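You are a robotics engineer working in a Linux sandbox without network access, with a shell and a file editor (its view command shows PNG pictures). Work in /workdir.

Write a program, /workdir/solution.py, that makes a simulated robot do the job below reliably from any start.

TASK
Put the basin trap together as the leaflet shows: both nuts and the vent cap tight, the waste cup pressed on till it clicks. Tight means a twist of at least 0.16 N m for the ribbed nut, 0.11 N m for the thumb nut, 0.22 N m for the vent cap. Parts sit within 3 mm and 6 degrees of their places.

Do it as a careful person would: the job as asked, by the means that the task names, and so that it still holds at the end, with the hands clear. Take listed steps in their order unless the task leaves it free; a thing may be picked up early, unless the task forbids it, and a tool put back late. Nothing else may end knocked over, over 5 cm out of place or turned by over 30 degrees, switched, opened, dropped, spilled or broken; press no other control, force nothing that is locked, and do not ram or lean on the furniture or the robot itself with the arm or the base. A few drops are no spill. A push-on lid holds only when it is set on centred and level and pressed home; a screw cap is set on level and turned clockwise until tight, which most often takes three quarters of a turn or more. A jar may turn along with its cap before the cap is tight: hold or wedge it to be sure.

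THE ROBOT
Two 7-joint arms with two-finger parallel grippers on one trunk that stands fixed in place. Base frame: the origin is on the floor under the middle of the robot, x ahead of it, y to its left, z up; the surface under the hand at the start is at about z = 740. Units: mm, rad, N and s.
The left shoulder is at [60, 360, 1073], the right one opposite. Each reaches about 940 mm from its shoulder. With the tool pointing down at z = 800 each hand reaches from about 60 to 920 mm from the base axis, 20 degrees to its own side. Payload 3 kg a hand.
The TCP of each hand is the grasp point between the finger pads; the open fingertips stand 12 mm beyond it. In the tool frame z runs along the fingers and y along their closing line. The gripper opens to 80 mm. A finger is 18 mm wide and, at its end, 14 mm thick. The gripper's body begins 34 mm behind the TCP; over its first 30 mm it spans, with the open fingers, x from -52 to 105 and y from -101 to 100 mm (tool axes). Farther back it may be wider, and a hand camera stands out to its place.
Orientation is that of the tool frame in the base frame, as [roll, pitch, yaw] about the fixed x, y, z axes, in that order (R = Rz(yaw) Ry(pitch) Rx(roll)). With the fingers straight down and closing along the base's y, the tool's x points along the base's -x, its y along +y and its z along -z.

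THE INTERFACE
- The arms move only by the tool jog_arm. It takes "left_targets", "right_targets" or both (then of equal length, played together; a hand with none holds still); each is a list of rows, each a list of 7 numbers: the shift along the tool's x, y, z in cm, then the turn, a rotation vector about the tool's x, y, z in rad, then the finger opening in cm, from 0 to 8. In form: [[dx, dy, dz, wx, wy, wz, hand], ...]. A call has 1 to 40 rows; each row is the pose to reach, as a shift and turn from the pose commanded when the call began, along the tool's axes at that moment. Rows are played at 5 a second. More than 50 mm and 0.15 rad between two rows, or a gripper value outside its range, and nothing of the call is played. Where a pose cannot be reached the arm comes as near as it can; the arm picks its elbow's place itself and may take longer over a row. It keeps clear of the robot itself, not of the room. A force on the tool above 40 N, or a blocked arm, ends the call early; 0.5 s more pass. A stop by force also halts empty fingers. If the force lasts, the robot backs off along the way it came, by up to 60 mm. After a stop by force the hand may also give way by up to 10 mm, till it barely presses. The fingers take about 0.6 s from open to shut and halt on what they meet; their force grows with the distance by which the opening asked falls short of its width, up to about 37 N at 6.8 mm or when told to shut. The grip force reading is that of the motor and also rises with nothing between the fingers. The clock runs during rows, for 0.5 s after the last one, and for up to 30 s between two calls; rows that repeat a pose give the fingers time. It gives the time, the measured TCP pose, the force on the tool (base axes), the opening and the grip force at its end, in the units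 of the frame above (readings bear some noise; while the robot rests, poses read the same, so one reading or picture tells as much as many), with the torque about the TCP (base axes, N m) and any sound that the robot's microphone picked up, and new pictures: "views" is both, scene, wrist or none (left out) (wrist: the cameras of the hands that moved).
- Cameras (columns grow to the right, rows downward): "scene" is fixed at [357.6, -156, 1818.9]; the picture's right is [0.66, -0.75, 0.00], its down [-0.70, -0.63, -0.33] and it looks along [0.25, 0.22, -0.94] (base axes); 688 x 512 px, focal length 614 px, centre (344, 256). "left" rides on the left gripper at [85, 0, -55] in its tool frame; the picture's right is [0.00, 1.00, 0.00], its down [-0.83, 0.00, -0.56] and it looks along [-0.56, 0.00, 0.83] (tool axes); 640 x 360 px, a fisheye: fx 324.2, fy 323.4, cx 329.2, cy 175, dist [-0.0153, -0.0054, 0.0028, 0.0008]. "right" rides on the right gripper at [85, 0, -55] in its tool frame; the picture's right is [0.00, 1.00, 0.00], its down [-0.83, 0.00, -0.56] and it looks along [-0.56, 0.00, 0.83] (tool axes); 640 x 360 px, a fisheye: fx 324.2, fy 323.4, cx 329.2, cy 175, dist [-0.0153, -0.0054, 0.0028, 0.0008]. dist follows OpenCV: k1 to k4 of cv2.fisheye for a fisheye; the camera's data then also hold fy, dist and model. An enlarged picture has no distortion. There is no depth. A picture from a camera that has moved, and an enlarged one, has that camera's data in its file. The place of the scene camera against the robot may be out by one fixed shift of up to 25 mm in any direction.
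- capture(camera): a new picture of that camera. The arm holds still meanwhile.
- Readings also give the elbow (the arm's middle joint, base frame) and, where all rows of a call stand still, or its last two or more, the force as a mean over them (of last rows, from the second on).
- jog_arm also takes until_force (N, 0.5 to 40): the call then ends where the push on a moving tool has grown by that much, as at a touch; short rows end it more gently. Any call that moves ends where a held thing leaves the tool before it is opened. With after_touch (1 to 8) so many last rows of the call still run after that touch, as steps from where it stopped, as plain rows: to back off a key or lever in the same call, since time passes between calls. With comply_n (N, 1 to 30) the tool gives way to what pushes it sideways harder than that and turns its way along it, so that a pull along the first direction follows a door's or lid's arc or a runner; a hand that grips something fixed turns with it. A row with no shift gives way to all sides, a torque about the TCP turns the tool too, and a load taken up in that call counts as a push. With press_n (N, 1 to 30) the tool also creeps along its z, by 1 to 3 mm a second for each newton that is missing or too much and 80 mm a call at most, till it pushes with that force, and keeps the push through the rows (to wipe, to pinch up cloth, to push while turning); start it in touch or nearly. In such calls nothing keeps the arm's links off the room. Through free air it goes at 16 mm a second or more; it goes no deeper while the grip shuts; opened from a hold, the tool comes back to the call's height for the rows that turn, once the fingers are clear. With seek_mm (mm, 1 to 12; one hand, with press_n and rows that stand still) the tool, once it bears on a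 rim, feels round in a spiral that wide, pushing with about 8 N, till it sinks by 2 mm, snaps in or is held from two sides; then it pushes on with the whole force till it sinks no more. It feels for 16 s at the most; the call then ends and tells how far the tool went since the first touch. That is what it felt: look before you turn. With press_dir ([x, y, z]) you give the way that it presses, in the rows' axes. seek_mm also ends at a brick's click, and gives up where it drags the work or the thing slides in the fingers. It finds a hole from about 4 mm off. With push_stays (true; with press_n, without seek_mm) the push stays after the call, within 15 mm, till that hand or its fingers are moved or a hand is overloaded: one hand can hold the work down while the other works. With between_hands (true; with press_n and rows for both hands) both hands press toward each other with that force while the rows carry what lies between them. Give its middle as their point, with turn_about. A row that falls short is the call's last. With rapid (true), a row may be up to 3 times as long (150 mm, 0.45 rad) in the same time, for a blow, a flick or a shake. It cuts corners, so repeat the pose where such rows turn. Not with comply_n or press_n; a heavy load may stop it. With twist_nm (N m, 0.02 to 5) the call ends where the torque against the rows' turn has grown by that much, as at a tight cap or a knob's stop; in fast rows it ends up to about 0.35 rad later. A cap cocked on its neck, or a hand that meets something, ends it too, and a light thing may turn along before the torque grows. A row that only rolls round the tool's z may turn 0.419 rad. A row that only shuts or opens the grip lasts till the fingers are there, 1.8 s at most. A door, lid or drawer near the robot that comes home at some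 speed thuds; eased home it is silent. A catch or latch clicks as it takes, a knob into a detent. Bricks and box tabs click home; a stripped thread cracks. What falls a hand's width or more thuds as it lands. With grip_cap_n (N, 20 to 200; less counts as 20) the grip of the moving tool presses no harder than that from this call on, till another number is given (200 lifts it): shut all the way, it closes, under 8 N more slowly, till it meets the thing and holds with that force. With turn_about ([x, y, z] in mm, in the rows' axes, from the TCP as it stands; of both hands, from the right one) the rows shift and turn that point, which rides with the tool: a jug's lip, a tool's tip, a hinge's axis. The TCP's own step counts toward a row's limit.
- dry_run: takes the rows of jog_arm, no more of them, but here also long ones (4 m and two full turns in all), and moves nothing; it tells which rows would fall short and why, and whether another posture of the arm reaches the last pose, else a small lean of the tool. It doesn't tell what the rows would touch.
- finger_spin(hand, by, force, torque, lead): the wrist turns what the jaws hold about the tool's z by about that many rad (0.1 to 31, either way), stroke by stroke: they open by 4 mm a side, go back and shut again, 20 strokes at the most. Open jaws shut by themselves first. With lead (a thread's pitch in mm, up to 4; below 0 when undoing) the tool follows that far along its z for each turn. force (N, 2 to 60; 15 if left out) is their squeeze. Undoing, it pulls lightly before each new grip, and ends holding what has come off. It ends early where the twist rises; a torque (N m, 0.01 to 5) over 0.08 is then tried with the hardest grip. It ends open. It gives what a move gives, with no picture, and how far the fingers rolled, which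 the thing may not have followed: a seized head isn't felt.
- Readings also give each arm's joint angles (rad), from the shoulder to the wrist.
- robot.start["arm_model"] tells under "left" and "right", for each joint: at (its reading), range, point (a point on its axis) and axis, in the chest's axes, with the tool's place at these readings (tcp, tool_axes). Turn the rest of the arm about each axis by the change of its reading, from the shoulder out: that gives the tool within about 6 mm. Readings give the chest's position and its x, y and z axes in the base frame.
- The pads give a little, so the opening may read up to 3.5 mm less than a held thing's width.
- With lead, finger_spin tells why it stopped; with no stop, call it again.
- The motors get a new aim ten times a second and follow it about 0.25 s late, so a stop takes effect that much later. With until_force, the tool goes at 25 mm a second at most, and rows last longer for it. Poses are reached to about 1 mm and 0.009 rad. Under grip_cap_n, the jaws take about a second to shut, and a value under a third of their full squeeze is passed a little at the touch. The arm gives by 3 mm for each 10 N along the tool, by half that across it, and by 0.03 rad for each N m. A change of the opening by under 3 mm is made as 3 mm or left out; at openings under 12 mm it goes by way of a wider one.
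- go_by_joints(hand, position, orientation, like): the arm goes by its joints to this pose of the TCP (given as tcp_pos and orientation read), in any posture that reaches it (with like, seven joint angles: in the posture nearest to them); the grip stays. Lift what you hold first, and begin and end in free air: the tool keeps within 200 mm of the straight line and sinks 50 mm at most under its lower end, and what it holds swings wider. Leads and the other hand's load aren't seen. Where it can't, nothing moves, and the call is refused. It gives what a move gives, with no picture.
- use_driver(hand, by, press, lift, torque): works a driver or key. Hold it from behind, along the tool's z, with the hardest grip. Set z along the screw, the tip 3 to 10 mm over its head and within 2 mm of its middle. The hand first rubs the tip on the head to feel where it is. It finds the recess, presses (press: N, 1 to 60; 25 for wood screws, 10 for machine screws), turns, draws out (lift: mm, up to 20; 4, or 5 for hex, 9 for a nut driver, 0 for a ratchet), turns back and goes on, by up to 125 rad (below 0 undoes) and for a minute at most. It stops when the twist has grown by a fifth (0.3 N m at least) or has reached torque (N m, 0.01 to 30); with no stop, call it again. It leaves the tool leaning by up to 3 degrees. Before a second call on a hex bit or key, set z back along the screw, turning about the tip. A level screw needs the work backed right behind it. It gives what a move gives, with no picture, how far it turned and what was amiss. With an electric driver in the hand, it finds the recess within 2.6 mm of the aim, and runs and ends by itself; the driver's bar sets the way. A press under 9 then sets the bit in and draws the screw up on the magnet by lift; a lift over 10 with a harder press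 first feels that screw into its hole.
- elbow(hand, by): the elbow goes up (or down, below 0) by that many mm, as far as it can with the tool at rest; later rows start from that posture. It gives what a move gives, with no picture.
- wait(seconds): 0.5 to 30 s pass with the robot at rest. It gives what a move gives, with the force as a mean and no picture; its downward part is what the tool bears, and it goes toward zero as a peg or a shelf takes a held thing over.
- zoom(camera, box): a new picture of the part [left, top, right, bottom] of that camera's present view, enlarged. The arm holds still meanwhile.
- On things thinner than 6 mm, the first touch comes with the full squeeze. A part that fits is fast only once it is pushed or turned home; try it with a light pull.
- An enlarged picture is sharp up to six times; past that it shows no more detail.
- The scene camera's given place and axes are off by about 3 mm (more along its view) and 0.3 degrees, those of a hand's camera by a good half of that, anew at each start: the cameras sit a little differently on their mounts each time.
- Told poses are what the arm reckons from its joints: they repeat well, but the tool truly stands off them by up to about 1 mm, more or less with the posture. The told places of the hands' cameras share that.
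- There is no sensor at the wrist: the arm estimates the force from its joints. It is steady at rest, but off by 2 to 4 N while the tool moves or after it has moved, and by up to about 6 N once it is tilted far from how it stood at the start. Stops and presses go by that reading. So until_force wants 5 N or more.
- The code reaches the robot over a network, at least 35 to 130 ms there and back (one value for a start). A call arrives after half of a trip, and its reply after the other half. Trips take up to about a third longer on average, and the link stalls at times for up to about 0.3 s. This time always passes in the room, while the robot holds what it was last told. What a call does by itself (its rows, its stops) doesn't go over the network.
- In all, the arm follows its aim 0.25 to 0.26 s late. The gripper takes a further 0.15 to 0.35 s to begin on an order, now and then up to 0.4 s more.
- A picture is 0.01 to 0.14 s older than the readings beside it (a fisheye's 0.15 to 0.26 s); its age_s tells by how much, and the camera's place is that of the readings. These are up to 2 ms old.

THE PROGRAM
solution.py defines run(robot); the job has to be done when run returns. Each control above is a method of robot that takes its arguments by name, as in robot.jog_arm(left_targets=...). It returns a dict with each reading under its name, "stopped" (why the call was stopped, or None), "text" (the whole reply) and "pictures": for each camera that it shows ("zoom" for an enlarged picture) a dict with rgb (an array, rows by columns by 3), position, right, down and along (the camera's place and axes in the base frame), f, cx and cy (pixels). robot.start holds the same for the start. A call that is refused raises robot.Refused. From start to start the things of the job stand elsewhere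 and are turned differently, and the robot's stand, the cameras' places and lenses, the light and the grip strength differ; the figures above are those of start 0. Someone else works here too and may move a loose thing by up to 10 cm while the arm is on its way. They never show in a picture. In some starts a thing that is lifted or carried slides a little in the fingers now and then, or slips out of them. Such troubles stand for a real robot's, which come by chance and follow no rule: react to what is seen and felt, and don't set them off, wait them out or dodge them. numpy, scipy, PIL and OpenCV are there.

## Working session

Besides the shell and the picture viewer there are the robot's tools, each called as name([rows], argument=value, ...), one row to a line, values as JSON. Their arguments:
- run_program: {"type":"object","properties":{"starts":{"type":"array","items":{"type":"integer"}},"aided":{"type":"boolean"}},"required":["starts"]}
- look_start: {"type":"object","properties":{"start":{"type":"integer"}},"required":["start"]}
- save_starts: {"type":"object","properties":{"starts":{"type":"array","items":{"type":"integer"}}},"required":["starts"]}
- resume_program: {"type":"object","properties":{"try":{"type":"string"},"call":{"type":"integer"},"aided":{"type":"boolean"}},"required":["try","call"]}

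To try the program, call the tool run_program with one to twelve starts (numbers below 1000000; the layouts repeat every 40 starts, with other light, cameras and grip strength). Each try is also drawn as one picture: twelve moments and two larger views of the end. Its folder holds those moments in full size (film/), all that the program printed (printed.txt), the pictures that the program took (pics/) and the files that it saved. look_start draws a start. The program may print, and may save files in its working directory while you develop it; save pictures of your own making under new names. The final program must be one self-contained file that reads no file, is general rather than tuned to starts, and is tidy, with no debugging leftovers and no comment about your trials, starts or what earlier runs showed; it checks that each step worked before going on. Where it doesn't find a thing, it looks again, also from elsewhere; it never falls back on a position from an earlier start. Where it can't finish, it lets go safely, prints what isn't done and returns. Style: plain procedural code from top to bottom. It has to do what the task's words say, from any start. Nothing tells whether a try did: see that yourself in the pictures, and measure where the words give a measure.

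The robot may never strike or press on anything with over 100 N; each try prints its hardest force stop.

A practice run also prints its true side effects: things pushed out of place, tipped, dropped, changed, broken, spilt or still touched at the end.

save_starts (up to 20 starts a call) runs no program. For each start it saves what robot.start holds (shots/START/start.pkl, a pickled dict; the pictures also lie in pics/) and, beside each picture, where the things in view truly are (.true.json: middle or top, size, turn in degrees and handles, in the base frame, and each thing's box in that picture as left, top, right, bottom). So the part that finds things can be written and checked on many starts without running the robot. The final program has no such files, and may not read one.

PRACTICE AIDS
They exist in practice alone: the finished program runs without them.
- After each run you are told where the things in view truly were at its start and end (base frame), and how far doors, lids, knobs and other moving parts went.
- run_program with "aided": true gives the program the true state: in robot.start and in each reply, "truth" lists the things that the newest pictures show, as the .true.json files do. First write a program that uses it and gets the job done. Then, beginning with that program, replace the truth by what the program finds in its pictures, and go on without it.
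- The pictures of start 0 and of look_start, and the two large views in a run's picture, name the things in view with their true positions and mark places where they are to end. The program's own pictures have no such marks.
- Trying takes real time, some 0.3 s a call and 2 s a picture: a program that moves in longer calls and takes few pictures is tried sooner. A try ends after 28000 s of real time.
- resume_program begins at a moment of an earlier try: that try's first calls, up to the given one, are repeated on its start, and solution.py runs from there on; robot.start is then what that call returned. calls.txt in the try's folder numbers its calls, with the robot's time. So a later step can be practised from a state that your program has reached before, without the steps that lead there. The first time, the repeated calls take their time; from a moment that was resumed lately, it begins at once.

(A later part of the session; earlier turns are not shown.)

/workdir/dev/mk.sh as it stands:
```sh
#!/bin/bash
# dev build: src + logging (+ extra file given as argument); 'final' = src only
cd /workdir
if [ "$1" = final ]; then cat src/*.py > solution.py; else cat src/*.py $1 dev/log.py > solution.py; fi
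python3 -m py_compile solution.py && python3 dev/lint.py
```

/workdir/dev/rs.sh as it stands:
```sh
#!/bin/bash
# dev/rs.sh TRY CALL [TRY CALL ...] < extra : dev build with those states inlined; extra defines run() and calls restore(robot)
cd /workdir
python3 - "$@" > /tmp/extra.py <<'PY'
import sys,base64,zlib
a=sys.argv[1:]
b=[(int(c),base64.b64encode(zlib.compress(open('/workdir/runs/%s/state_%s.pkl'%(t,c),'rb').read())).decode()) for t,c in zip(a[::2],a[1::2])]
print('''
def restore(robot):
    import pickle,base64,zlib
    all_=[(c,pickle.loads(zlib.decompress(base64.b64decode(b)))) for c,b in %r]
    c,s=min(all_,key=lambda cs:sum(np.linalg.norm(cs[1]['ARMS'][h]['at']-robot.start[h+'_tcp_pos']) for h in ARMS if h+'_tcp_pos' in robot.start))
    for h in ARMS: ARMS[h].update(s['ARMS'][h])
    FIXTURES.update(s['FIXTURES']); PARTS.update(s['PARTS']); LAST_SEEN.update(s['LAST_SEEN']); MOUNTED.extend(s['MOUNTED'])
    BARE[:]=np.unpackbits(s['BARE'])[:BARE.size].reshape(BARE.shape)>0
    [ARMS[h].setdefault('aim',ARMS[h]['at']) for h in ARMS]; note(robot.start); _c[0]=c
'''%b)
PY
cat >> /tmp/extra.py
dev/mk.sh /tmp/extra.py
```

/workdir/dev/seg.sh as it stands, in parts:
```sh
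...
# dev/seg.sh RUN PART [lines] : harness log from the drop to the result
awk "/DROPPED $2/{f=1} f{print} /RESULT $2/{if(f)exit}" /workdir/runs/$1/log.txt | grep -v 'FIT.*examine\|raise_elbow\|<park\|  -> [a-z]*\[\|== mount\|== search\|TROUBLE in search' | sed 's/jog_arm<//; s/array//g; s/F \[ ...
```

run_program(starts=[33,36,70,71,72,73,74,75,76,77,78,79], aided=true)

```text
start 33: the program ran to its end; ended at 1186 s after 423 calls; force stops 0; side effects: none; picture: runs/085_start33/film.png
truly, at the start (base frame, mm): inlet pipe middle [609.0, 272.0, 782.0], turned -108.0 degrees; blue washer middle [753.0, 306.0, 761.0], turned -91.0 degrees; red ring middle [758.0, 546.0, 759.0], turned -91.0 degrees; valve seat middle [597.0, 38.0, 752.0], turned 0.0 degrees; valve float middle [663.0, -50.0, 756.0], turned -165.0 degrees; black gasket middle [755.0, 384.0, 760.0], turned -91.0 degrees; strainer middle [756.0, 469.0, 762.0], turned -91.0 degrees; drain cover middle [727.0, -303.0, 751.0], turned 46.0 degrees; ribbed nut middle [561.0, 465.0, 753.0], turned 45.0 degrees; vent cap middle [534.0, -79.0, 761.0], turned 63.0 degrees; waste cup middle [554.0, 179.0, 774.0], turned 117.0 degrees; thumb nut middle [590.0, 89.0, 746.0], turned -155.0 degrees
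truly, at the end (base frame, mm): inlet pipe middle [690.0, 165.0, 877.0], turned -116.0 degrees; blue washer middle [690.0, 165.0, 869.0], turned -102.0 degrees; red ring middle [758.0, 546.0, 759.0], turned -91.0 degrees; valve seat middle [597.0, 38.0, 752.0], turned 0.0 degrees; valve float middle [509.0, 51.0, 756.0], turned -176.0 degrees; black gasket middle [756.0, 389.0, 761.0], turned -97.0 degrees; strainer middle [756.0, 469.0, 762.0], turned -91.0 degrees; drain cover middle [660.0, -128.0, 751.0], turned 62.0 degrees; ribbed nut middle [717.0, 377.0, 764.0], turned -63.0 degrees; vent cap middle [534.0, -79.0, 761.0], turned 63.0 degrees; waste cup middle [554.0, 179.0, 774.0], turned 117.0 degrees; thumb nut middle [590.0, 89.0, 746.0], turned -155.0 degrees
Trouble: the ribbed nut slipped out of the fingers.
Trouble: the ribbed nut is not to be seen.
Trouble: the ribbed nut is not to be seen.
Trouble: the ribbed nut is not to be seen.
Trouble: the ribbed nut is not to be seen.
Trouble: the ribbed nut is not to be seen.
Trouble: the ribbed nut is not to be seen.
Trouble: the ribbed nut is not to be seen.
Not mounted: ribbed nut, red ring, valve seat, valve float, vent cap, waste cup, black gasket, strainer, thumb nut, drain cover

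start 36: the program ran to its end; ended at 1106 s after 368 calls; force stops 0; side effects: none; picture: runs/085_start36/film.png
truly, at the start (base frame, mm): inlet pipe middle [376.0, -100.0, 782.0], turned -2.0 degrees; blue washer middle [604.0, 24.0, 761.0], turned -103.0 degrees; red ring middle [656.0, 258.0, 759.0], turned -103.0 degrees; valve seat middle [588.0, -205.0, 752.0], turned -106.0 degrees; valve float middle [595.0, -303.0, 756.0], turned -59.0 degrees; black gasket middle [621.0, 100.0, 760.0], turned -103.0 degrees; strainer middle [639.0, 183.0, 762.0], turned -103.0 degrees; drain cover middle [315.0, -481.0, 751.0], turned -179.0 degrees; ribbed nut middle [374.0, 102.0, 753.0], turned -22.0 degrees; vent cap middle [359.0, -209.0, 761.0], turned -108.0 degrees; waste cup middle [345.0, 257.0, 774.0], turned 150.0 degrees; thumb nut middle [347.0, -343.0, 746.0], turned -3.0 degrees; ribbed board middle [630.0, 139.0, 748.0], turned -103.0 degrees; leaflet middle [810.0, -296.0, 873.0], turned -82.0 degrees
truly, at the end (base frame, mm): inlet pipe middle [490.0, -135.0, 877.0], turned -153.0 degrees; blue washer middle [490.0, -135.0, 869.0], turned -114.0 degrees; red ring middle [491.0, -225.0, 870.0], turned -151.0 degrees; valve seat middle [490.0, -225.0, 883.0], turned -50.0 degrees; valve float middle [490.0, -226.0, 891.0], turned -128.0 degrees; black gasket middle [490.0, -136.0, 943.0], turned -121.0 degrees; strainer middle [489.0, -136.0, 951.0], turned -135.0 degrees; drain cover middle [490.0, -137.0, 969.0], turned -125.0 degrees; ribbed nut middle [490.0, -135.0, 864.0], turned -28.0 degrees; vent cap middle [490.0, -225.0, 893.0], turned -86.0 degrees; waste cup middle [490.0, -135.0, 934.0], turned 121.0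 degrees; thumb nut middle [490.0, -135.0, 963.0], turned -5.0 degrees
Trouble: the blue washer is not where it should be.
Trouble: the black gasket is not where it should be.
The trap is put together.

start 70: the program ran to its end; ended at 1116 s after 346 calls; force stops 0; side effects: none; picture: runs/085_start70/film.png
truly, at the start (base frame, mm): inlet pipe middle [535.0, 407.0, 782.0], turned -157.0 degrees; blue washer middle [744.0, 262.0, 761.0], turned -64.0 degrees; red ring middle [638.0, 478.0, 759.0], turned -64.0 degrees; valve seat middle [574.0, 136.0, 752.0], turned -150.0 degrees; valve float middle [491.0, -265.0, 756.0], turned 38.0 degrees; black gasket middle [709.0, 332.0, 760.0], turned -64.0 degrees; strainer middle [672.0, 409.0, 762.0], turned -64.0 degrees; drain cover middle [573.0, -333.0, 751.0], turned -146.0 degrees; ribbed nut middle [930.0, 443.0, 753.0], turned -125.0 degrees; vent cap middle [496.0, -316.0, 761.0], turned 91.0 degrees; waste cup middle [840.0, 315.0, 774.0], turned 17.0 degrees; thumb nut middle [614.0, -171.0, 746.0], turned -2.0 degrees; ribbed board middle [692.0, 368.0, 748.0], turned -64.0 degrees; leaflet middle [913.0, -88.0, 873.0], turned -90.0 degrees
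truly, at the end (base frame, mm): inlet pipe middle [690.0, 65.0, 877.0], turned -42.0 degrees; blue washer middle [690.0, 65.0, 869.0], turned -101.0 degrees; red ring middle [690.0, -24.0, 870.0], turned -69.0 degrees; valve seat middle [690.0, -26.0, 883.0], turned -155.0 degrees; valve float middle [691.0, -26.0, 891.0], turned 31.0 degrees; black gasket middle [691.0, 65.0, 943.0], turned -92.0 degrees; strainer middle [690.0, 65.0, 951.0], turned -93.0 degrees; drain cover middle [689.0, 64.0, 969.0], turned -114.0 degrees; ribbed nut middle [690.0, 65.0, 864.0], turned 150.0 degrees; vent cap middle [690.0, -25.0, 893.0], turned 122.0 degrees; waste cup middle [690.0, 65.0, 934.0], turned -6.0 degrees; thumb nut middle [690.0, 65.0, 963.0], turned -12.0 degrees
Trouble: the blue washer is not where it should be.
The trap is put together.

start 71: the program ran to its end; ended at 726 s after 279 calls; force stops 0; side effects: none; picture: runs/085_start71/film.png
truly, at the start (base frame, mm): inlet pipe middle [486.0, 464.0, 782.0], turned 79.0 degrees; blue washer middle [773.0, 303.0, 761.0], turned -107.0 degrees; red ring middle [844.0, 532.0, 759.0], turned -107.0 degrees; valve seat middle [583.0, -234.0, 752.0], turned -89.0 degrees; valve float middle [578.0, -27.0, 756.0], turned -114.0 degrees; black gasket middle [796.0, 378.0, 760.0], turned -107.0 degrees; strainer middle [821.0, 459.0, 762.0], turned -107.0 degrees; drain cover middle [481.0, -194.0, 751.0], turned -165.0 degrees; ribbed nut middle [760.0, 134.0, 753.0], turned -123.0 degrees; vent cap middle [716.0, -152.0, 761.0], turned -118.0 degrees; waste cup middle [442.0, 371.0, 774.0], turned 171.0 degrees; thumb nut middle [634.0, -161.0, 746.0], turned 174.0 degrees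; leaflet middle [961.0, 10.0, 873.0], turned -75.0 degrees
truly, at the end (base frame, mm): inlet pipe middle [640.0, 164.0, 877.0], turned -88.0 degrees; red ring middle [806.0, 442.0, 764.0], turned -132.0 degrees; valve seat middle [583.0, -234.0, 752.0], turned -89.0 degrees; valve float middle [480.0, 48.0, 756.0], turned -64.0 degrees; black gasket middle [796.0, 378.0, 760.0], turned -107.0 degrees; strainer middle [818.0, 449.0, 762.0], turned -107.0 degrees; drain cover middle [481.0, -194.0, 751.0], turned -165.0 degrees; ribbed nut middle [640.0, 165.0, 864.0], turned -153.0 degrees; vent cap middle [716.0, -152.0, 761.0], turned -118.0 degrees; waste cup middle [442.0, 371.0, 774.0], turned 171.0 degrees; thumb nut middle [634.0, -161.0, 746.0], turned 174.0 degrees
Trouble: the red ring slipped out of the fingers.
Trouble: the red ring is not where it should be.
Trouble: the red ring is not where it should be.
Trouble: the red ring is not where it should be.
Trouble: the red ring is not where it should be.
Trouble: the red ring is not where it should be.
Trouble: the red ring is not where it should be.
Trouble: the red ring is not where it should be.
Not mounted: red ring, valve seat, valve float, vent cap, waste cup, black gasket, strainer, thumb nut, drain cover

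start 72: the program ran to its end; ended at 1021 s after 320 calls; force stops 0; side effects: none; picture: runs/085_start72/film.png
truly, at the start (base frame, mm): inlet pipe middle [536.0, 289.0, 782.0], turned 127.0 degrees; blue washer middle [748.0, 177.0, 761.0], turned -78.0 degrees; red ring middle [696.0, 411.0, 759.0], turned -78.0 degrees; valve seat middle [471.0, -216.0, 752.0], turned 142.0 degrees; valve float middle [517.0, -51.0, 756.0], turned 29.0 degrees; black gasket middle [731.0, 253.0, 760.0], turned -78.0 degrees; strainer middle [713.0, 336.0, 762.0], turned -78.0 degrees; drain cover middle [725.0, -191.0, 751.0], turned 23.0 degrees; ribbed nut middle [572.0, 152.0, 753.0], turned 7.0 degrees; vent cap middle [653.0, -436.0, 761.0], turned 55.0 degrees; waste cup middle [476.0, 118.0, 774.0], turned 158.0 degrees; thumb nut middle [527.0, -101.0, 746.0], turned -119.0 degrees; ribbed board middle [723.0, 292.0, 748.0], turned -78.0 degrees
truly, at the end (base frame, mm): inlet pipe middle [641.0, 66.0, 877.0], turned 66.0 degrees; blue washer middle [640.0, 65.0, 869.0], turned -107.0 degrees; red ring middle [641.0, -25.0, 870.0], turned -116.0 degrees; valve seat middle [639.0, -25.0, 883.0], turned 163.0 degrees; valve float middle [639.0, -25.0, 891.0], turned 69.0 degrees; black gasket middle [641.0, 66.0, 943.0], turned -96.0 degrees; strainer middle [641.0, 66.0, 952.0], turned -102.0 degrees; drain cover middle [640.0, 66.0, 969.0], turned 34.0 degrees; ribbed nut middle [640.0, 65.0, 864.0], turned -20.0 degrees; vent cap middle [640.0, -25.0, 893.0], turned 85.0 degrees; waste cup middle [641.0, 66.0, 934.0], turned 162.0 degrees; thumb nut middle [641.0, 66.0, 963.0], turned -78.0 degrees
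The trap is put together.

start 73: the program ran to its end; ended at 1472 s after 434 calls; force stops 1, the hardest at 44 N; side effects: none; picture: runs/085_start73/film.png
truly, at the start (base frame, mm): inlet pipe middle [609.0, 272.0, 782.0], turned -108.0 degrees; blue washer middle [753.0, 306.0, 761.0], turned -91.0 degrees; red ring middle [758.0, 546.0, 759.0], turned -91.0 degrees; valve seat middle [597.0, 38.0, 752.0], turned 0.0 degrees; valve float middle [663.0, -50.0, 756.0], turned -165.0 degrees; black gasket middle [755.0, 384.0, 760.0], turned -91.0 degrees; strainer middle [756.0, 469.0, 762.0], turned -91.0 degrees; drain cover middle [727.0, -303.0, 751.0], turned 46.0 degrees; ribbed nut middle [561.0, 465.0, 753.0], turned 45.0 degrees; vent cap middle [534.0, -79.0, 761.0], turned 63.0 degrees; waste cup middle [554.0, 179.0, 774.0], turned 117.0 degrees; thumb nut middle [590.0, 89.0, 746.0], turned -155.0 degrees; ribbed board middle [755.0, 424.0, 748.0], turned -91.0 degrees
truly, at the end (base frame, mm): inlet pipe middle [690.0, 165.0, 877.0], turned -113.0 degrees; blue washer middle [690.0, 165.0, 869.0], turned -119.0 degrees; red ring middle [690.0, 75.0, 870.0], turned -131.0 degrees; valve seat middle [690.0, 75.0, 883.0], turned -51.0 degrees; valve float middle [690.0, 76.0, 891.0], turned -153.0 degrees; black gasket middle [690.0, 164.0, 943.0], turned -116.0 degrees; strainer middle [690.0, 164.0, 952.0], turned -119.0 degrees; drain cover middle [690.0, 164.0, 969.0], turned 79.0 degrees; ribbed nut middle [690.0, 165.0, 864.0], turned 14.0 degrees; vent cap middle [690.0, 75.0, 893.0], turned 55.0 degrees; waste cup middle [690.0, 165.0, 934.0], turned 124.0 degrees; thumb nut middle [690.0, 165.0, 963.0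], turned 178.0 degrees
Trouble: the thumb nut is not where it should be.
Trouble: the left hand did not get through: out of reach.
Trouble: the thumb nut is not where it should be.
Trouble: the thumb nut is not where it should be.
Trouble: the left hand did not get through: out of reach.
The trap is put together.

start 74: the program ran to its end; ended at 1095 s after 372 calls; force stops 0; side effects: none; picture: runs/085_start74/film.png
truly, at the start (base frame, mm): inlet pipe middle [588.0, -159.0, 782.0], turned 173.0 degrees; blue washer middle [489.0, 129.0, 761.0], turned -99.0 degrees; red ring middle [527.0, 366.0, 759.0], turned -99.0 degrees; valve seat middle [621.0, -219.0, 752.0], turned -140.0 degrees; valve float middle [407.0, -54.0, 756.0], turned 54.0 degrees; black gasket middle [501.0, 206.0, 760.0], turned -99.0 degrees; strainer middle [515.0, 290.0, 762.0], turned -99.0 degrees; drain cover middle [365.0, -217.0, 751.0], turned 165.0 degrees; ribbed nut middle [376.0, 144.0, 753.0], turned -3.0 degrees; vent cap middle [482.0, -206.0, 761.0], turned -145.0 degrees; waste cup middle [341.0, 228.0, 774.0], turned 80.0 degrees; thumb nut middle [421.0, -135.0, 746.0], turned 20.0 degrees; ribbed board middle [507.0, 246.0, 748.0], turned -99.0 degrees; leaflet middle [846.0, -28.0, 873.0], turned -106.0 degrees
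truly, at the end (base frame, mm): inlet pipe middle [540.0, 16.0, 877.0], turned 95.0 degrees; blue washer middle [540.0, 15.0, 869.0], turned -122.0 degrees; red ring middle [540.0, -74.0, 870.0], turned -147.0 degrees; valve seat middle [540.0, -75.0, 883.0], turned -66.0 degrees; valve float middle [540.0, -75.0, 891.0], turned 108.0 degrees; black gasket middle [541.0, 15.0, 943.0], turned -114.0 degrees; strainer middle [541.0, 15.0, 951.0], turned -125.0 degrees; drain cover middle [540.0, 15.0, 969.0], turned -169.0 degrees; ribbed nut middle [540.0, 15.0, 864.0], turned -23.0 degrees; vent cap middle [540.0, -75.0, 894.0], turned -136.0 degrees; waste cup middle [540.0, 16.0, 934.0], turned 68.0 degrees; thumb nut middle [540.0, 16.0, 963.0], turned 52.0 degrees; ribbed board middle [508.0, 246.0, 748.0], turned -99.0 degrees
Trouble: the thumb nut is not where it should be.
The trap is put together.

start 75: the program ran to its end; ended at 1161 s after 432 calls; force stops 1, the hardest at 40 N; side effects: none; picture: runs/085_start75/film.png
truly, at the start (base frame, mm): inlet pipe middle [548.0, -17.0, 782.0], turned -92.0 degrees; blue washer middle [772.0, 239.0, 761.0], turned -96.0 degrees; red ring middle [797.0, 477.0, 759.0], turned -96.0 degrees; valve seat middle [796.0, -201.0, 752.0], turned -57.0 degrees; valve float middle [638.0, -118.0, 756.0], turned -11.0 degrees; black gasket middle [780.0, 316.0, 760.0], turned -96.0 degrees; strainer middle [789.0, 401.0, 762.0], turned -96.0 degrees; drain cover middle [550.0, -89.0, 751.0], turned -84.0 degrees; ribbed nut middle [576.0, 383.0, 753.0], turned 95.0 degrees; vent cap middle [797.0, -79.0, 761.0], turned 87.0 degrees; waste cup middle [552.0, 298.0, 774.0], turned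 -11.0 degrees; thumb nut middle [583.0, -181.0, 746.0], turned 60.0 degrees; ribbed board middle [784.0, 356.0, 748.0], turned -96.0 degrees
truly, at the end (base frame, mm): inlet pipe middle [690.0, 64.0, 877.0], turned 149.0 degrees; red ring middle [690.0, -24.0, 870.0], turned 174.0 degrees; valve seat middle [690.0, -25.0, 883.0], turned -41.0 degrees; valve float middle [690.0, -24.0, 891.0], turned -21.0 degrees; black gasket middle [780.0, 316.0, 760.0], turned -96.0 degrees; strainer middle [789.0, 401.0, 762.0], turned -96.0 degrees; drain cover middle [550.0, -89.0, 751.0], turned -84.0 degrees; ribbed nut middle [690.0, 65.0, 864.0], turned 78.0 degrees; vent cap middle [819.0, -14.0, 761.0], turned 87.0 degrees; waste cup middle [552.0, 298.0, 774.0], turned -11.0 degrees; thumb nut middle [583.0, -181.0, 746.0], turned 60.0 degrees
Trouble: the valve float slipped out of the fingers.
Trouble: the vent cap is not where it should be.
Trouble: the vent cap is not to be seen.
Trouble: the vent cap is not to be seen.
Trouble: the vent cap is not to be seen.
Trouble: the vent cap is not to be seen.
Trouble: the vent cap is not where it should be.
Trouble: the vent cap is not where it should be.
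Trouble: the vent cap is not to be seen.
Not mounted: vent cap, waste cup, black gasket, strainer, thumb nut, drain cover

start 76: the program ran to its end; ended at 1027 s after 331 calls; force stops 0; side effects: none; picture: runs/085_start76/film.png
truly, at the start (base frame, mm): inlet pipe middle [376.0, -100.0, 782.0], turned -2.0 degrees; blue washer middle [604.0, 24.0, 761.0], turned -103.0 degrees; red ring middle [656.0, 258.0, 759.0], turned -103.0 degrees; valve seat middle [588.0, -205.0, 752.0], turned -106.0 degrees; valve float middle [595.0, -303.0, 756.0], turned -59.0 degrees; black gasket middle [621.0, 100.0, 760.0], turned -103.0 degrees; strainer middle [639.0, 183.0, 762.0], turned -103.0 degrees; drain cover middle [315.0, -481.0, 751.0], turned -179.0 degrees; ribbed nut middle [374.0, 102.0, 753.0], turned -22.0 degrees; vent cap middle [358.0, -209.0, 761.0], turned -109.0 degrees; waste cup middle [345.0, 257.0, 774.0], turned 150.0 degrees; thumb nut middle [347.0, -343.0, 746.0], turned -3.0 degrees; leaflet middle [810.0, -296.0, 873.0], turned -82.0 degrees; ribbed board middle [630.0, 139.0, 748.0], turned -103.0 degrees
truly, at the end (base frame, mm): inlet pipe middle [490.0, -136.0, 877.0], turned -131.0 degrees; blue washer middle [490.0, -136.0, 869.0], turned -127.0 degrees; red ring middle [490.0, -224.0, 870.0], turned -152.0 degrees; valve seat middle [490.0, -225.0, 883.0], turned -44.0 degrees; valve float middle [490.0, -225.0, 891.0], turned -128.0 degrees; black gasket middle [490.0, -136.0, 943.0], turned -123.0 degrees; strainer middle [490.0, -135.0, 951.0], turned -135.0 degrees; drain cover middle [490.0, -136.0, 969.0], turned -126.0 degrees; ribbed nut middle [490.0, -135.0, 864.0], turned -33.0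 degrees; vent cap middle [490.0, -225.0, 893.0], turned -72.0 degrees; waste cup middle [490.0, -136.0, 934.0], turned 121.0 degrees; thumb nut middle [490.0, -136.0, 963.0], turned 5.0 degrees
The trap is put together.

start 77: the program ran to its end; ended at 1065 s after 338 calls; force stops 0; side effects: none; picture: runs/085_start77/film.png
truly, at the start (base frame, mm): inlet pipe middle [634.0, 89.0, 782.0], turned 133.0 degrees; blue washer middle [812.0, 187.0, 761.0], turned -90.0 degrees; red ring middle [813.0, 427.0, 759.0], turned -90.0 degrees; valve seat middle [624.0, -131.0, 752.0], turned 137.0 degrees; valve float middle [763.0, -371.0, 756.0], turned 157.0 degrees; black gasket middle [813.0, 265.0, 760.0], turned -90.0 degrees; strainer middle [813.0, 350.0, 762.0], turned -90.0 degrees; drain cover middle [703.0, -225.0, 751.0], turned -101.0 degrees; ribbed nut middle [720.0, 248.0, 753.0], turned -105.0 degrees; vent cap middle [639.0, -337.0, 761.0], turned -62.0 degrees; waste cup middle [632.0, 215.0, 774.0], turned 46.0 degrees; thumb nut middle [582.0, -38.0, 746.0], turned -146.0 degrees; ribbed board middle [813.0, 305.0, 748.0], turned -90.0 degrees
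truly, at the end (base frame, mm): inlet pipe middle [739.0, 15.0, 877.0], turned 126.0 degrees; blue washer middle [740.0, 15.0, 869.0], turned -169.0 degrees; red ring middle [740.0, -74.0, 870.0], turned -128.0 degrees; valve seat middle [741.0, -75.0, 883.0], turned 167.0 degrees; valve float middle [741.0, -75.0, 891.0], turned 166.0 degrees; black gasket middle [740.0, 15.0, 943.0], turned -24.0 degrees; strainer middle [739.0, 15.0, 951.0], turned -116.0 degrees; drain cover middle [739.0, 15.0, 969.0], turned -68.0 degrees; ribbed nut middle [740.0, 15.0, 864.0], turned -135.0 degrees; vent cap middle [740.0, -75.0, 893.0], turned -45.0 degrees; waste cup middle [739.0, 15.0, 934.0], turned 33.0 degrees; thumb nut middle [739.0, 15.0, 963.0], turned -166.0 degrees
The trap is put together.

start 78: the program ran to its end; ended at 1049 s after 348 calls; force stops 0; side effects: none; picture: runs/085_start78/film.png
truly, at the start (base frame, mm): inlet pipe middle [474.0, 242.0, 782.0], turned 17.0 degrees; blue washer middle [689.0, 108.0, 761.0], turned -78.0 degrees; red ring middle [639.0, 343.0, 759.0], turned -78.0 degrees; valve seat middle [558.0, -195.0, 752.0], turned -123.0 degrees; valve float middle [397.0, -329.0, 756.0], turned 159.0 degrees; black gasket middle [673.0, 184.0, 760.0], turned -78.0 degrees; strainer middle [655.0, 267.0, 762.0], turned -78.0 degrees; drain cover middle [579.0, -410.0, 751.0], turned 89.0 degrees; ribbed nut middle [361.0, -4.0, 753.0], turned 61.0 degrees; vent cap middle [449.0, -231.0, 761.0], turned 179.0 degrees; waste cup middle [396.0, 314.0, 774.0], turned 27.0 degrees; thumb nut middle [617.0, 12.0, 746.0], turned -24.0 degrees; leaflet middle [774.0, -176.0, 873.0], turned -97.0 degrees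; ribbed board middle [664.0, 223.0, 748.0], turned -78.0 degrees
truly, at the end (base frame, mm): inlet pipe middle [540.0, 15.0, 877.0], turned -132.0 degrees; blue washer middle [540.0, 15.0, 869.0], turned -96.0 degrees; red ring middle [540.0, -74.0, 870.0], turned -120.0 degrees; valve seat middle [540.0, -75.0, 883.0], turned -140.0 degrees; valve float middle [540.0, -75.0, 891.0], turned -176.0 degrees; black gasket middle [541.0, 15.0, 943.0], turned -96.0 degrees; strainer middle [540.0, 15.0, 951.0], turned -104.0 degrees; drain cover middle [540.0, 14.0, 969.0], turned 133.0 degrees; ribbed nut middle [540.0, 15.0, 864.0], turned 75.0 degrees; vent cap middle [540.0, -75.0, 893.0], turned -166.0 degrees; waste cup middle [540.0, 15.0, 934.0], turned -1.0 degrees; thumb nut middle [540.0, 15.0, 963.0], turned 26.0 degrees
The trap is put together.

start 79: the program ran to its end; ended at 1068 s after 340 calls; force stops 0; side effects: none; picture: runs/085_start79/film.png
truly, at the start (base frame, mm): inlet pipe middle [480.0, 161.0, 782.0], turned 61.0 degrees; blue washer middle [660.0, 209.0, 761.0], turned -97.0 degrees; red ring middle [689.0, 447.0, 759.0], turned -97.0 degrees; valve seat middle [523.0, -78.0, 752.0], turned 94.0 degrees; valve float middle [589.0, -127.0, 756.0], turned 163.0 degrees; black gasket middle [669.0, 286.0, 760.0], turned -97.0 degrees; strainer middle [680.0, 371.0, 762.0], turned -97.0 degrees; drain cover middle [574.0, -433.0, 751.0], turned -91.0 degrees; ribbed nut middle [810.0, 62.0, 753.0], turned 34.0 degrees; vent cap middle [780.0, -262.0, 761.0], turned -56.0 degrees; waste cup middle [574.0, 111.0, 774.0], turned -35.0 degrees; thumb nut middle [591.0, -211.0, 746.0], turned -78.0 degrees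; ribbed board middle [674.0, 326.0, 748.0], turned -97.0 degrees
truly, at the end (base frame, mm): inlet pipe middle [690.0, 65.0, 877.0], turned -49.0 degrees; blue washer middle [690.0, 65.0, 869.0], turned -120.0 degrees; red ring middle [690.0, -25.0, 870.0], turned -100.0 degrees; valve seat middle [690.0, -25.0, 883.0], turned 147.0 degrees; valve float middle [689.0, -25.0, 891.0], turned 179.0 degrees; black gasket middle [689.0, 65.0, 943.0], turned -125.0 degrees; strainer middle [689.0, 65.0, 951.0], turned -123.0 degrees; drain cover middle [690.0, 65.0, 969.0], turned -49.0 degrees; ribbed nut middle [690.0, 65.0, 864.0], turned 163.0 degrees; vent cap middle [690.0, -25.0, 893.0], turned -40.0 degrees; waste cup middle [690.0, 65.0, 934.0], turned -35.0 degrees; thumb nut middle [690.0, 65.0, 963.0], turned -78.0 degrees
Trouble: the valve seat is not where it should be.
The trap is put together.
```

```bash
cd /workdir; awk '/== mount.*thumb/{f=1} f{print}' runs/085_start73/log.txt | sed 's/jog_arm<//; s/array//g' | cut -c1-200 | sed -n 10,62p
```

```text
[295 t793] set_on<mount  l [690.9 163.4 977.8] w 23.6 F [1.5 0.8 1.7] {'until_force': 6} ['TOUCH']
[296 t796] let_go<set_on  l [690.9 163.4 977.8] w 36.6 F [1.5 0.9 1.3]  
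[297 t797] let_go<set_on  l [ 690.4  163.6 1012.7] w 36.6 F [1.6 0.1 1.6]  
[297 t797] == screw_thumb_nut 
[298 t803] park<screw_thumb_nut  l [ 690.3  163.6 1018.6] w 36.6 F [ 1.7 -0.1  1.7]  
[299 t808] park<screw_thumb_nut  l [ 347.5  428.4 1122.7] w 36.6 F [ 1.5 -2.2  0.4]  
[300 t812] go_by_joints<hold_cup go_by_joints r [ 622.8  164.1 1186.5] w 65.3 F [ 3.7  0.5 -1.7]  
[301 t816] hold_cup<screw_thumb_nut  r [622.7 163.4 935.9] w 62.3 F [4.4 1.  0.5]  
[302 t820] hold_cup<screw_thumb_nut  r [687.9 163.5 917.8] w 62.3 F [-0.4  1.5 -1.2] {'until_force': 8} 
[303 t821] hold_cup<screw_thumb_nut  r [688.2 164.  917.9] w 40.1 F [ 1.8  2.3 -2.5]  
[305 t828] screw_tight<screw_thumb_nut  l [690.5 165.4 992.9] w 39.5 F [ 1.  -0.3  2.1] {'until_force': 6} ['TOUCH']
[306 t829] screw_tight<screw_thumb_nut  l [690.6 165.1 992.8] w 39.5 F [ 1.2 -0.4  2.5] {'until_force': 6} ['TOUCH']
[307 t830] screw_tight<screw_thumb_nut  l [690.5 165.2 992.8] w 39.5 F [ 1.  -1.4  2. ] {'until_force': 6} ['TOUCH']
[308 t832] screw_tight<screw_thumb_nut  l [690.5 165.3 992.8] w 0.0 F [ 1.  -1.6  1. ]  
[309 t834] screw_tight<screw_thumb_nut  l [691.3 165.9 993.1] w 39.0 F [ 1.  -1.9  1.2]  
[310 t835] screw_tight<screw_thumb_nut  l [690.5 165.1 997.3] w 39.0 F [ 0.7 -2.1  1.1]  
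[311 t836] park<screw_thumb_nut  l [ 690.4  165.4 1004.3] w 39.0 F [ 0.4 -0.9  2. ]  
[312 t841] park<screw_thumb_nut  l [ 349.3  429.4 1122.5] w 39.0 F [ 1.5 -1.3  0.8]  
[313 t843] leave_cup<screw_thumb_nut  r [688.5 164.  917.8] w 62.1 F [ 2.6  2.1 -0.3]  
[314 t845] leave_cup<screw_thumb_nut  r [622.3 163.7 935.6] w 62.1 F [ 4.7  0.2 -0.8]  
[315 t849] leave_cup<screw_thumb_nut  r [ 623.2  164.1 1186.6] w 62.1 F [ 4.4  1.7 -2.1]  
[316 t853] go_by_joints<go_home go_by_joints r [ 349.6 -430.6 1183.4] w 62.1 F [1.7 1.2 1. ]  
[316 t853] !! TROUBLE in screw_thumb_nut the thumb nut is not where it should be
[316 t853] !! TROUBLE in mount the thumb nut is not where it should be
[316 t853] == mount thumb
[316 t853] == search thumb
[318 t858]   FIT 65 examine thumb [689.31 165.73 962.9 ] d(tool) [ 0.1 -0.5 -6.1] tilt [ 0.2 -0.3] up 0 share 0.90 sup 38 col 0.87  true [690.0, 165.0, 969.0] tilt 0
[318 t858]   FIT 66 examine thumb [689.25 165.9  963.06] d(tool) [ 0.3 -0.5 -6.3] tilt [-0.1 -0.4] up 0 share 0.94 sup 42 col 0.88  true [690.0, 165.0, 969.0] tilt 0
[318 t858]   FIT 67 examine thumb [689.31 165.73 962.9 ] d(tool) [ 0.1 -0.5  1.9] tilt [ 0.2 -0.3] up 0 share 0.90 sup 38 col 0.87  true [690.0, 165.0, 969.0] tilt 0
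[318 t858]   FIT 68 examine thumb [689.23 165.88 963.05] d(tool) [ 0.3 -0.5  1.8] tilt [-0.1 -0.3] up 0 share 0.90 sup 38 col 0.88  true [690.0, 165.0, 969.0] tilt 0
[318 t858]   FIT 69 examine thumb [689.31 165.74 962.92] d(tool) [ 0.1 -0.4  9.9] tilt [ 0.2 -0.3] up 0 share 0.90 sup 38 col 0.87  true [690.0, 165.0, 969.0] tilt 0
[318 t858]   FIT 70 examine thumb [689.25 165.88 963.04] d(tool) [ 0.3 -0.4  9.8] tilt [-0.1 -0.3] up 0 share 0.93 sup 40 col 0.88  true [690.0, 165.0, 969.0] tilt 0
[318 t858]   -> (([689.25, 165.9 , 963.06]), ([ 0., -0.,  1.]))
[318 t858] == screw_thumb_nut 
[319 t863] park<screw_thumb_nut  l [ 691.   168.2 1022.3] w 80.0 F [ 2.8 -1.9  1.4]  
[320 t868] park<screw_thumb_nut  l [ 349.4  430.7 1121.3] w 80.0 F [ 0.  -2.4  1.3]  
[321 t872] go_by_joints<hold_cup go_by_joints r [ 631.9  198.2 1186.4] w 62.1 F [4.  1.  0.2]  
[322 t876] hold_cup<screw_thumb_nut  r [631.5 197.8 936.4] w 62.1 F [ 2.8  1.1 -1.1]  
[323 t880] hold_cup<screw_thumb_nut  r [688.4 165.  917.8] w 62.1 F [ 1.2  2.3 -2.5] {'until_force': 8} 
[324 t881] hold_cup<screw_thumb_nut  r [688.5 165.4 917.9] w 40.1 F [ 0.9  2.6 -1.6]  
[325 t884] travel<screw_tight  l [ 529.8  289.4 1061.6] w 38.3 F [ 0.8 -0.7 -0.1]  ['left hand out of reach, approached as far as the arm can: row 10 (row 10: the arm would meet the other arm; short b
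[326 t885] park<screw_thumb_nut  l [ 529.6  289.8 1067.9] w 38.3 F [ 0.7 -0.7 -1.3]  
[327 t888] park<screw_thumb_nut  l [ 349.6  430.3 1123.4] w 38.3 F [ 0.9 -1.   0.9]  
[328 t891] leave_cup<screw_thumb_nut  r [688.5 165.4 917.9] w 62.1 F [ 4.1  2.4 -1.4]  
[329 t893] leave_cup<screw_thumb_nut  r [631.7 197.7 936.2] w 62.1 F [ 4.2  1.  -0.8]  
[330 t896] leave_cup<screw_thumb_nut  r [ 631.8  196.8 1186.3] w 62.1 F [ 3.5  2.4 -2.2]  
[331 t900] go_by_joints<go_home go_by_joints r [ 350.1 -430.1 1182.9] w 62.1 F [2.6 0.5 0.4]  
[331 t900] !! TROUBLE in screw_thumb_nut the left hand did not get through: out of reach
[331 t900] !! TROUBLE in mount the left hand did not get through: out of reach
[331 t900] == mount thumb
[331 t900] == screw_thumb_nut 
[332 t907] go_by_joints<hold_cup go_by_joints r [ 628.1  192.2 1186.2] w 62.1 F [ 3.2 -1.6 -0.9]  
[333 t910] hold_cup<screw_thumb_nut  r [630.3 192.1 936.3] w 62.1 F [ 3.5  2.  -2.5]  
```

```bash
cd /workdir; awk '/== mount.*thumb/{f=1} f{print}' runs/085_start73/log.txt | grep -v 'FIT\|park\|leave_cup\|go_home\|== \|!! TROUBLE in mount' | sed 's/jog_arm<//; s/array//g; s/<screw_thumb_nut//' | cut -c1-250 | sed -n 28,75p; ls runs/085_start73/state*
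```

```text
[333 t910] hold_cup  r [630.3 192.1 936.3] w 62.1 F [ 3.5  2.  -2.5]  
[334 t914] hold_cup  r [689.4 165.6 918.6] w 62.1 F [ 3.1  2.  -2.1] {'until_force': 8} 
[335 t916] hold_cup  r [689.6 165.4 918.6] w 40.0 F [ 1.5  0.3 -1.3]  
[337 t922] screw_tight  l [689.4 165.8 987.2] w 38.3 F [ 2.3 -2.   0.6] {'until_force': 6} 
[338 t925] screw_tight  l [689.3 166.2 977.6] w 38.3 F [ 0.6 -2.1  1.4] {'until_force': 5} 
[339 t927] screw_tight  l [689.2 166.1 977.7] w 23.5 F [-0.2 -2.9  1.8]  
[340 t987] spin<screw_tight finger_spin l [688.4 165.  977.3] w 37.7 F [ 1.6 -1.1  1.4] {'by': 20, 'torque': 0.2, 'lead': 1} ['fingers rolled: 9.268', 'strokes: 8']
[341 t1054] spin<screw_tight finger_spin l [687.7 165.7 977.4] w 37.2 F [ 1.5 -0.3  3.3] {'by': 20, 'torque': 0.2, 'lead': 1} ['fingers rolled: 7.645', 'strokes: 7']
[342 t1120] spin<screw_tight finger_spin l [686.7 166.  977.7] w 37.8 F [ 0.9 -1.2  0.4] {'by': 20, 'torque': 0.2, 'lead': 1} ['fingers rolled: 7.33', 'strokes: 7']
[343 t1187] spin<screw_tight finger_spin l [687.4 165.7 979.1] w 37.6 F [1.4 0.  0.3] {'by': 20, 'torque': 0.2, 'lead': 1} ['fingers rolled: 7.33', 'strokes: 7']
[344 t1192] unwind<spin  l [696.9 187.5 981. ] w 36.7 F [2.2 2.1 0.8]  ['stopped in row 21 (left hand): the force on the tool passed its limit at 44 N (the readings are from after the stop) (hand on the other arm); the commanded pose']
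[345 t1195] spin<screw_tight finger_spin l [696.5 186.9 980.8] w 0.0 F [ 1.7 -0.6  1.3] {'by': 20, 'torque': 0.2, 'lead': 1} ['fingers rolled: 0.0', 'strokes: 0', 'stopped: the jaws are shut, and hold nothing']
[346 t1197] spin<screw_tight finger_spin l [696.5 187.  980.8] w 0.0 F [ 1.6 -0.6  1.3] {'by': 20, 'torque': 0.2, 'lead': 1} ['fingers rolled: 0.0', 'strokes: 0', 'stopped: the jaws are shut, and hold nothing']
[347 t1199] spin<screw_tight finger_spin l [696.5 187.  980.8] w 0.0 F [ 1.7 -0.6  1.4] {'by': 20, 'torque': 0.2, 'lead': 1} ['fingers rolled: 0.0', 'strokes: 0', 'stopped: the jaws are shut, and hold nothing']
[348 t1201] spin<screw_tight finger_spin l [696.5 187.  980.8] w 0.0 F [ 1.8 -0.5  1.3] {'by': 20, 'torque': 0.2, 'lead': 1} ['fingers rolled: 0.0', 'strokes: 0', 'stopped: the jaws are shut, and hold nothing']
[349 t1203] spin<screw_tight finger_spin l [696.5 187.  980.8] w 0.0 F [ 1.6 -0.6  1.4] {'by': 20, 'torque': 0.2, 'lead': 1} ['fingers rolled: 0.0', 'strokes: 0', 'stopped: the jaws are shut, and hold nothing']
[350 t1205] screw_tight  l [697.8 187.2 981. ] w 38.4 F [ 6.3 -1.5  0.3]  
[351 t1206] screw_tight  l [692.6 170.4 995.3] w 38.0 F [12.4  4.2 -5. ]  
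[357 t1224] !! TROUBLE in screw_thumb_nut the thumb nut is not where it should be
[359 t1229]   -> (([689.56, 166.4 , 958.36]), ([ 0.  , -0.01,  1.  ]))
[362 t1245] go_by_joints<hold_cup go_by_joints r [ 623.1  164.1 1186.6] w 62.0 F [ 3.3  3.  -2.4]  
[363 t1249] hold_cup  r [622.6 165.2 936.1] w 62.0 F [ 3.7  0.9 -0.4]  
[364 t1253] hold_cup  r [688.1 164.5 918.1] w 62.0 F [ 2.3  1.7 -0.2] {'until_force': 8} 
[365 t1255] hold_cup  r [688.1 164.5 918. ] w 40.1 F [ 4.1  0.5 -0.1]  
[367 t1262] screw_tight  l [689.8 166.2 993.6] w 38.6 F [1.1 0.2 1.4] {'until_force': 6} ['TOUCH']
[368 t1263] screw_tight  l [689.3 166.2 993.7] w 38.6 F [ 1.3 -0.2  2.1] {'until_force': 6} ['TOUCH']
[369 t1264] screw_tight  l [689.3 166.2 993.7] w 38.6 F [ 1.9 -0.5  1.4] {'until_force': 6} ['TOUCH']
[370 t1266] screw_tight  l [689.3 166.3 993.8] w 0.0 F [ 1.3 -0.5  0.6]  
[371 t1268] screw_tight  l [689.3 166.2 993.9] w 39.0 F [ 1.2 -0.6  1.1]  
[372 t1269] screw_tight  l [689.9 167.2 997. ] w 39.0 F [ 1.2 -0.5  0.7]  
[378 t1287] !! TROUBLE in screw_thumb_nut the thumb nut is not where it should be
[380 t1292]   -> (([689.24, 165.34, 958.1 ]), ([0., 0., 1.]))
[383 t1306] go_by_joints<hold_cup go_by_joints r [ 631.5  198.4 1186.5] w 62.1 F [ 3.9 -0.6 -2. ]  
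[384 t1310] hold_cup  r [632.6 197.4 936.1] w 62.1 F [ 4.2  1.8 -0.5]  
[385 t1314] hold_cup  r [688.5 164.5 918.1] w 62.1 F [ 2.8  1.1 -0.7] {'until_force': 8} 
[386 t1316] hold_cup  r [689.2 164.9 918.3] w 40.1 F [ 2.2  2.1 -3.3]  
[387 t1319] travel<screw_tight  l [ 535.4  286.1 1060.8] w 38.4 F [ 0.7 -0.8  0.4]  ['left hand out of reach, approached as far as the arm can: row 10 (row 10: the arm would meet the other arm; short by 5.0 mm and 0.017 rad)']
[393 t1335] !! TROUBLE in screw_thumb_nut the left hand did not get through: out of reach
[394 t1341] go_by_joints<hold_cup go_by_joints r [ 628.7  191.8 1185.5] w 62.1 F [ 2.7  0.4 -0.1]  
[395 t1344] hold_cup  r [627.9 191.4 937.2] w 62.1 F [ 4.1  1.2 -1.5]  
[396 t1348] hold_cup  r [688.  165.1 918.5] w 62.1 F [ 2.6  2.2 -0.3] {'until_force': 8} 
[397 t1350] hold_cup  r [688.1 165.5 918. ] w 40.1 F [ 3.7  1.8 -3.4]  
[399 t1357] screw_tight  l [688.9 165.4 981.4] w 38.4 F [ 1.  -1.8  1.9] {'until_force': 6} 
[400 t1359] screw_tight  l [689.3 165.5 971.9] w 38.4 F [ 1.5 -2.8  1.6] {'until_force': 5} 
[401 t1361] screw_tight  l [689.  165.3 972. ] w 23.5 F [ 1.2 -4.4  1.5]  
[402 t1402] spin<screw_tight finger_spin l [688.7 164.7 972.5] w 37.7 F [ 1.7 -1.9  1.4] {'by': 20, 'torque': 0.2, 'lead': 1} ['fingers rolled: 5.463', 'strokes: 6', 'stopped: the twist at the wrist rose to the torque asked for']
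[403 t1404] screw_tight  l [688.7 164.7 972.5] w 37.7 F [ 1.8 -1.9  1.4]  
[404 t1405] screw_tight  l [688.9 165.1 997.4] w 37.7 F [ 2.9 -1.7  1. ]  
runs/085_start73/state_120.pkl
runs/085_start73/state_145.pkl
runs/085_start73/state_167.pkl
runs/085_start73/state_184.pkl
runs/085_start73/state_201.pkl
runs/085_start73/state_226.pkl
runs/085_start73/state_248.pkl
runs/085_start73/state_266.pkl
runs/085_start73/state_283.pkl
runs/085_start73/state_297.pkl
runs/085_start73/state_316.pkl
runs/085_start73/state_318.pkl
runs/085_start73/state_331.pkl
runs/085_start73/state_357.pkl
runs/085_start73/state_359.pkl
runs/085_start73/state_378.pkl
runs/085_start73/state_380.pkl
runs/085_start73/state_393.pkl
runs/085_start73/state_414.pkl
runs/085_start73/state_55.pkl
runs/085_start73/state_68.pkl
runs/085_start73/state_78.pkl
runs/085_start73/state_98.pkl
```

```bash
cd /workdir; for f in runs/0[3-8]*/log.txt; do s=${f#*start}; s=${s%/*}; grep -h 'hold_cup<screw_thumb_nut' $f | grep 'w 39\.\|w 40\.' | head -1 | sed "s/.*hold_cup<screw_thumb_nut  //; s/w .*//" | awk -v l=$((s%40)) '{gsub(/[\[\]]/," "); printf "%d %s %d %d\n", l,$1,($2+25)/50,($3+1010)/50}'; done | sort -n | uniq -c | awk '{printf "L%s:%s(%d,%d)x%s ", $2,$3,$4*50-10,$5*50-985,$1}'; echo; cat dev/t_hold3.py | head -30; grep -n "def restore" -A3 dev/rs.sh | head -3
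```

```text
L0:l(690,115)x6 L1:l(590,-35)x5 L2:l(540,15)x5 L3:l(590,-35)x6 L4:l(690,15)x4 L5:l(590,165)x4 L6:l(640,65)x4 L7:l(540,-185)x5 L8:l(690,15)x4 L9:l(540,15)x5 L10:l(490,-35)x4 L11:l(590,115)x5 L12:l(640,15)x4 L13:l(740,15)x4 L14:l(640,15)x3 L15:l(690,115)x4 L16:l(590,115)x2 L17:l(590,15)x2 L18:r(790,115)x5 L19:l(640,165)x3 L20:l(740,15)x2 L21:l(640,-85)x2 L22:l(690,15)x1 L23:l(690,-35)x2 L24:l(640,115)x2 L25:l(690,115)x2 L26:l(590,-35)x2 L27:l(640,15)x2 L28:l(640,115)x2 L29:l(590,-35)x2 L30:l(690,65)x1 L32:l(640,65)x1 L33:r(690,165)x1 L34:l(540,15)x1 L36:l(490,-135)x2 L37:l(740,15)x1 L38:l(540,15)x1 L39:l(690,65)x1 
import sys; sys.path.insert(0,'dev')
from t_hold import *
for x,y in ((640,170),(690,120),(690,170),(740,70),(740,120),(740,170),(790,-30),(790,20),(790,70),(790,120),(790,170),(590,20)):
    scene(x,y); t=time.time()
    try: a,b,w=share_out_hands(); print(x,y,a,b,len(w),[round(float(np.degrees(np.arctan2(q[1][1,2],q[1][0,2])))) for q in w],'%.0fs'%(time.time()-t))
    except Trouble as e: print(x,y,e)
9:def restore(robot):
10-    import pickle,base64,zlib
11-    all_=[(c,pickle.loads(zlib.decompress(base64.b64decode(b)))) for c,b in %r]
```

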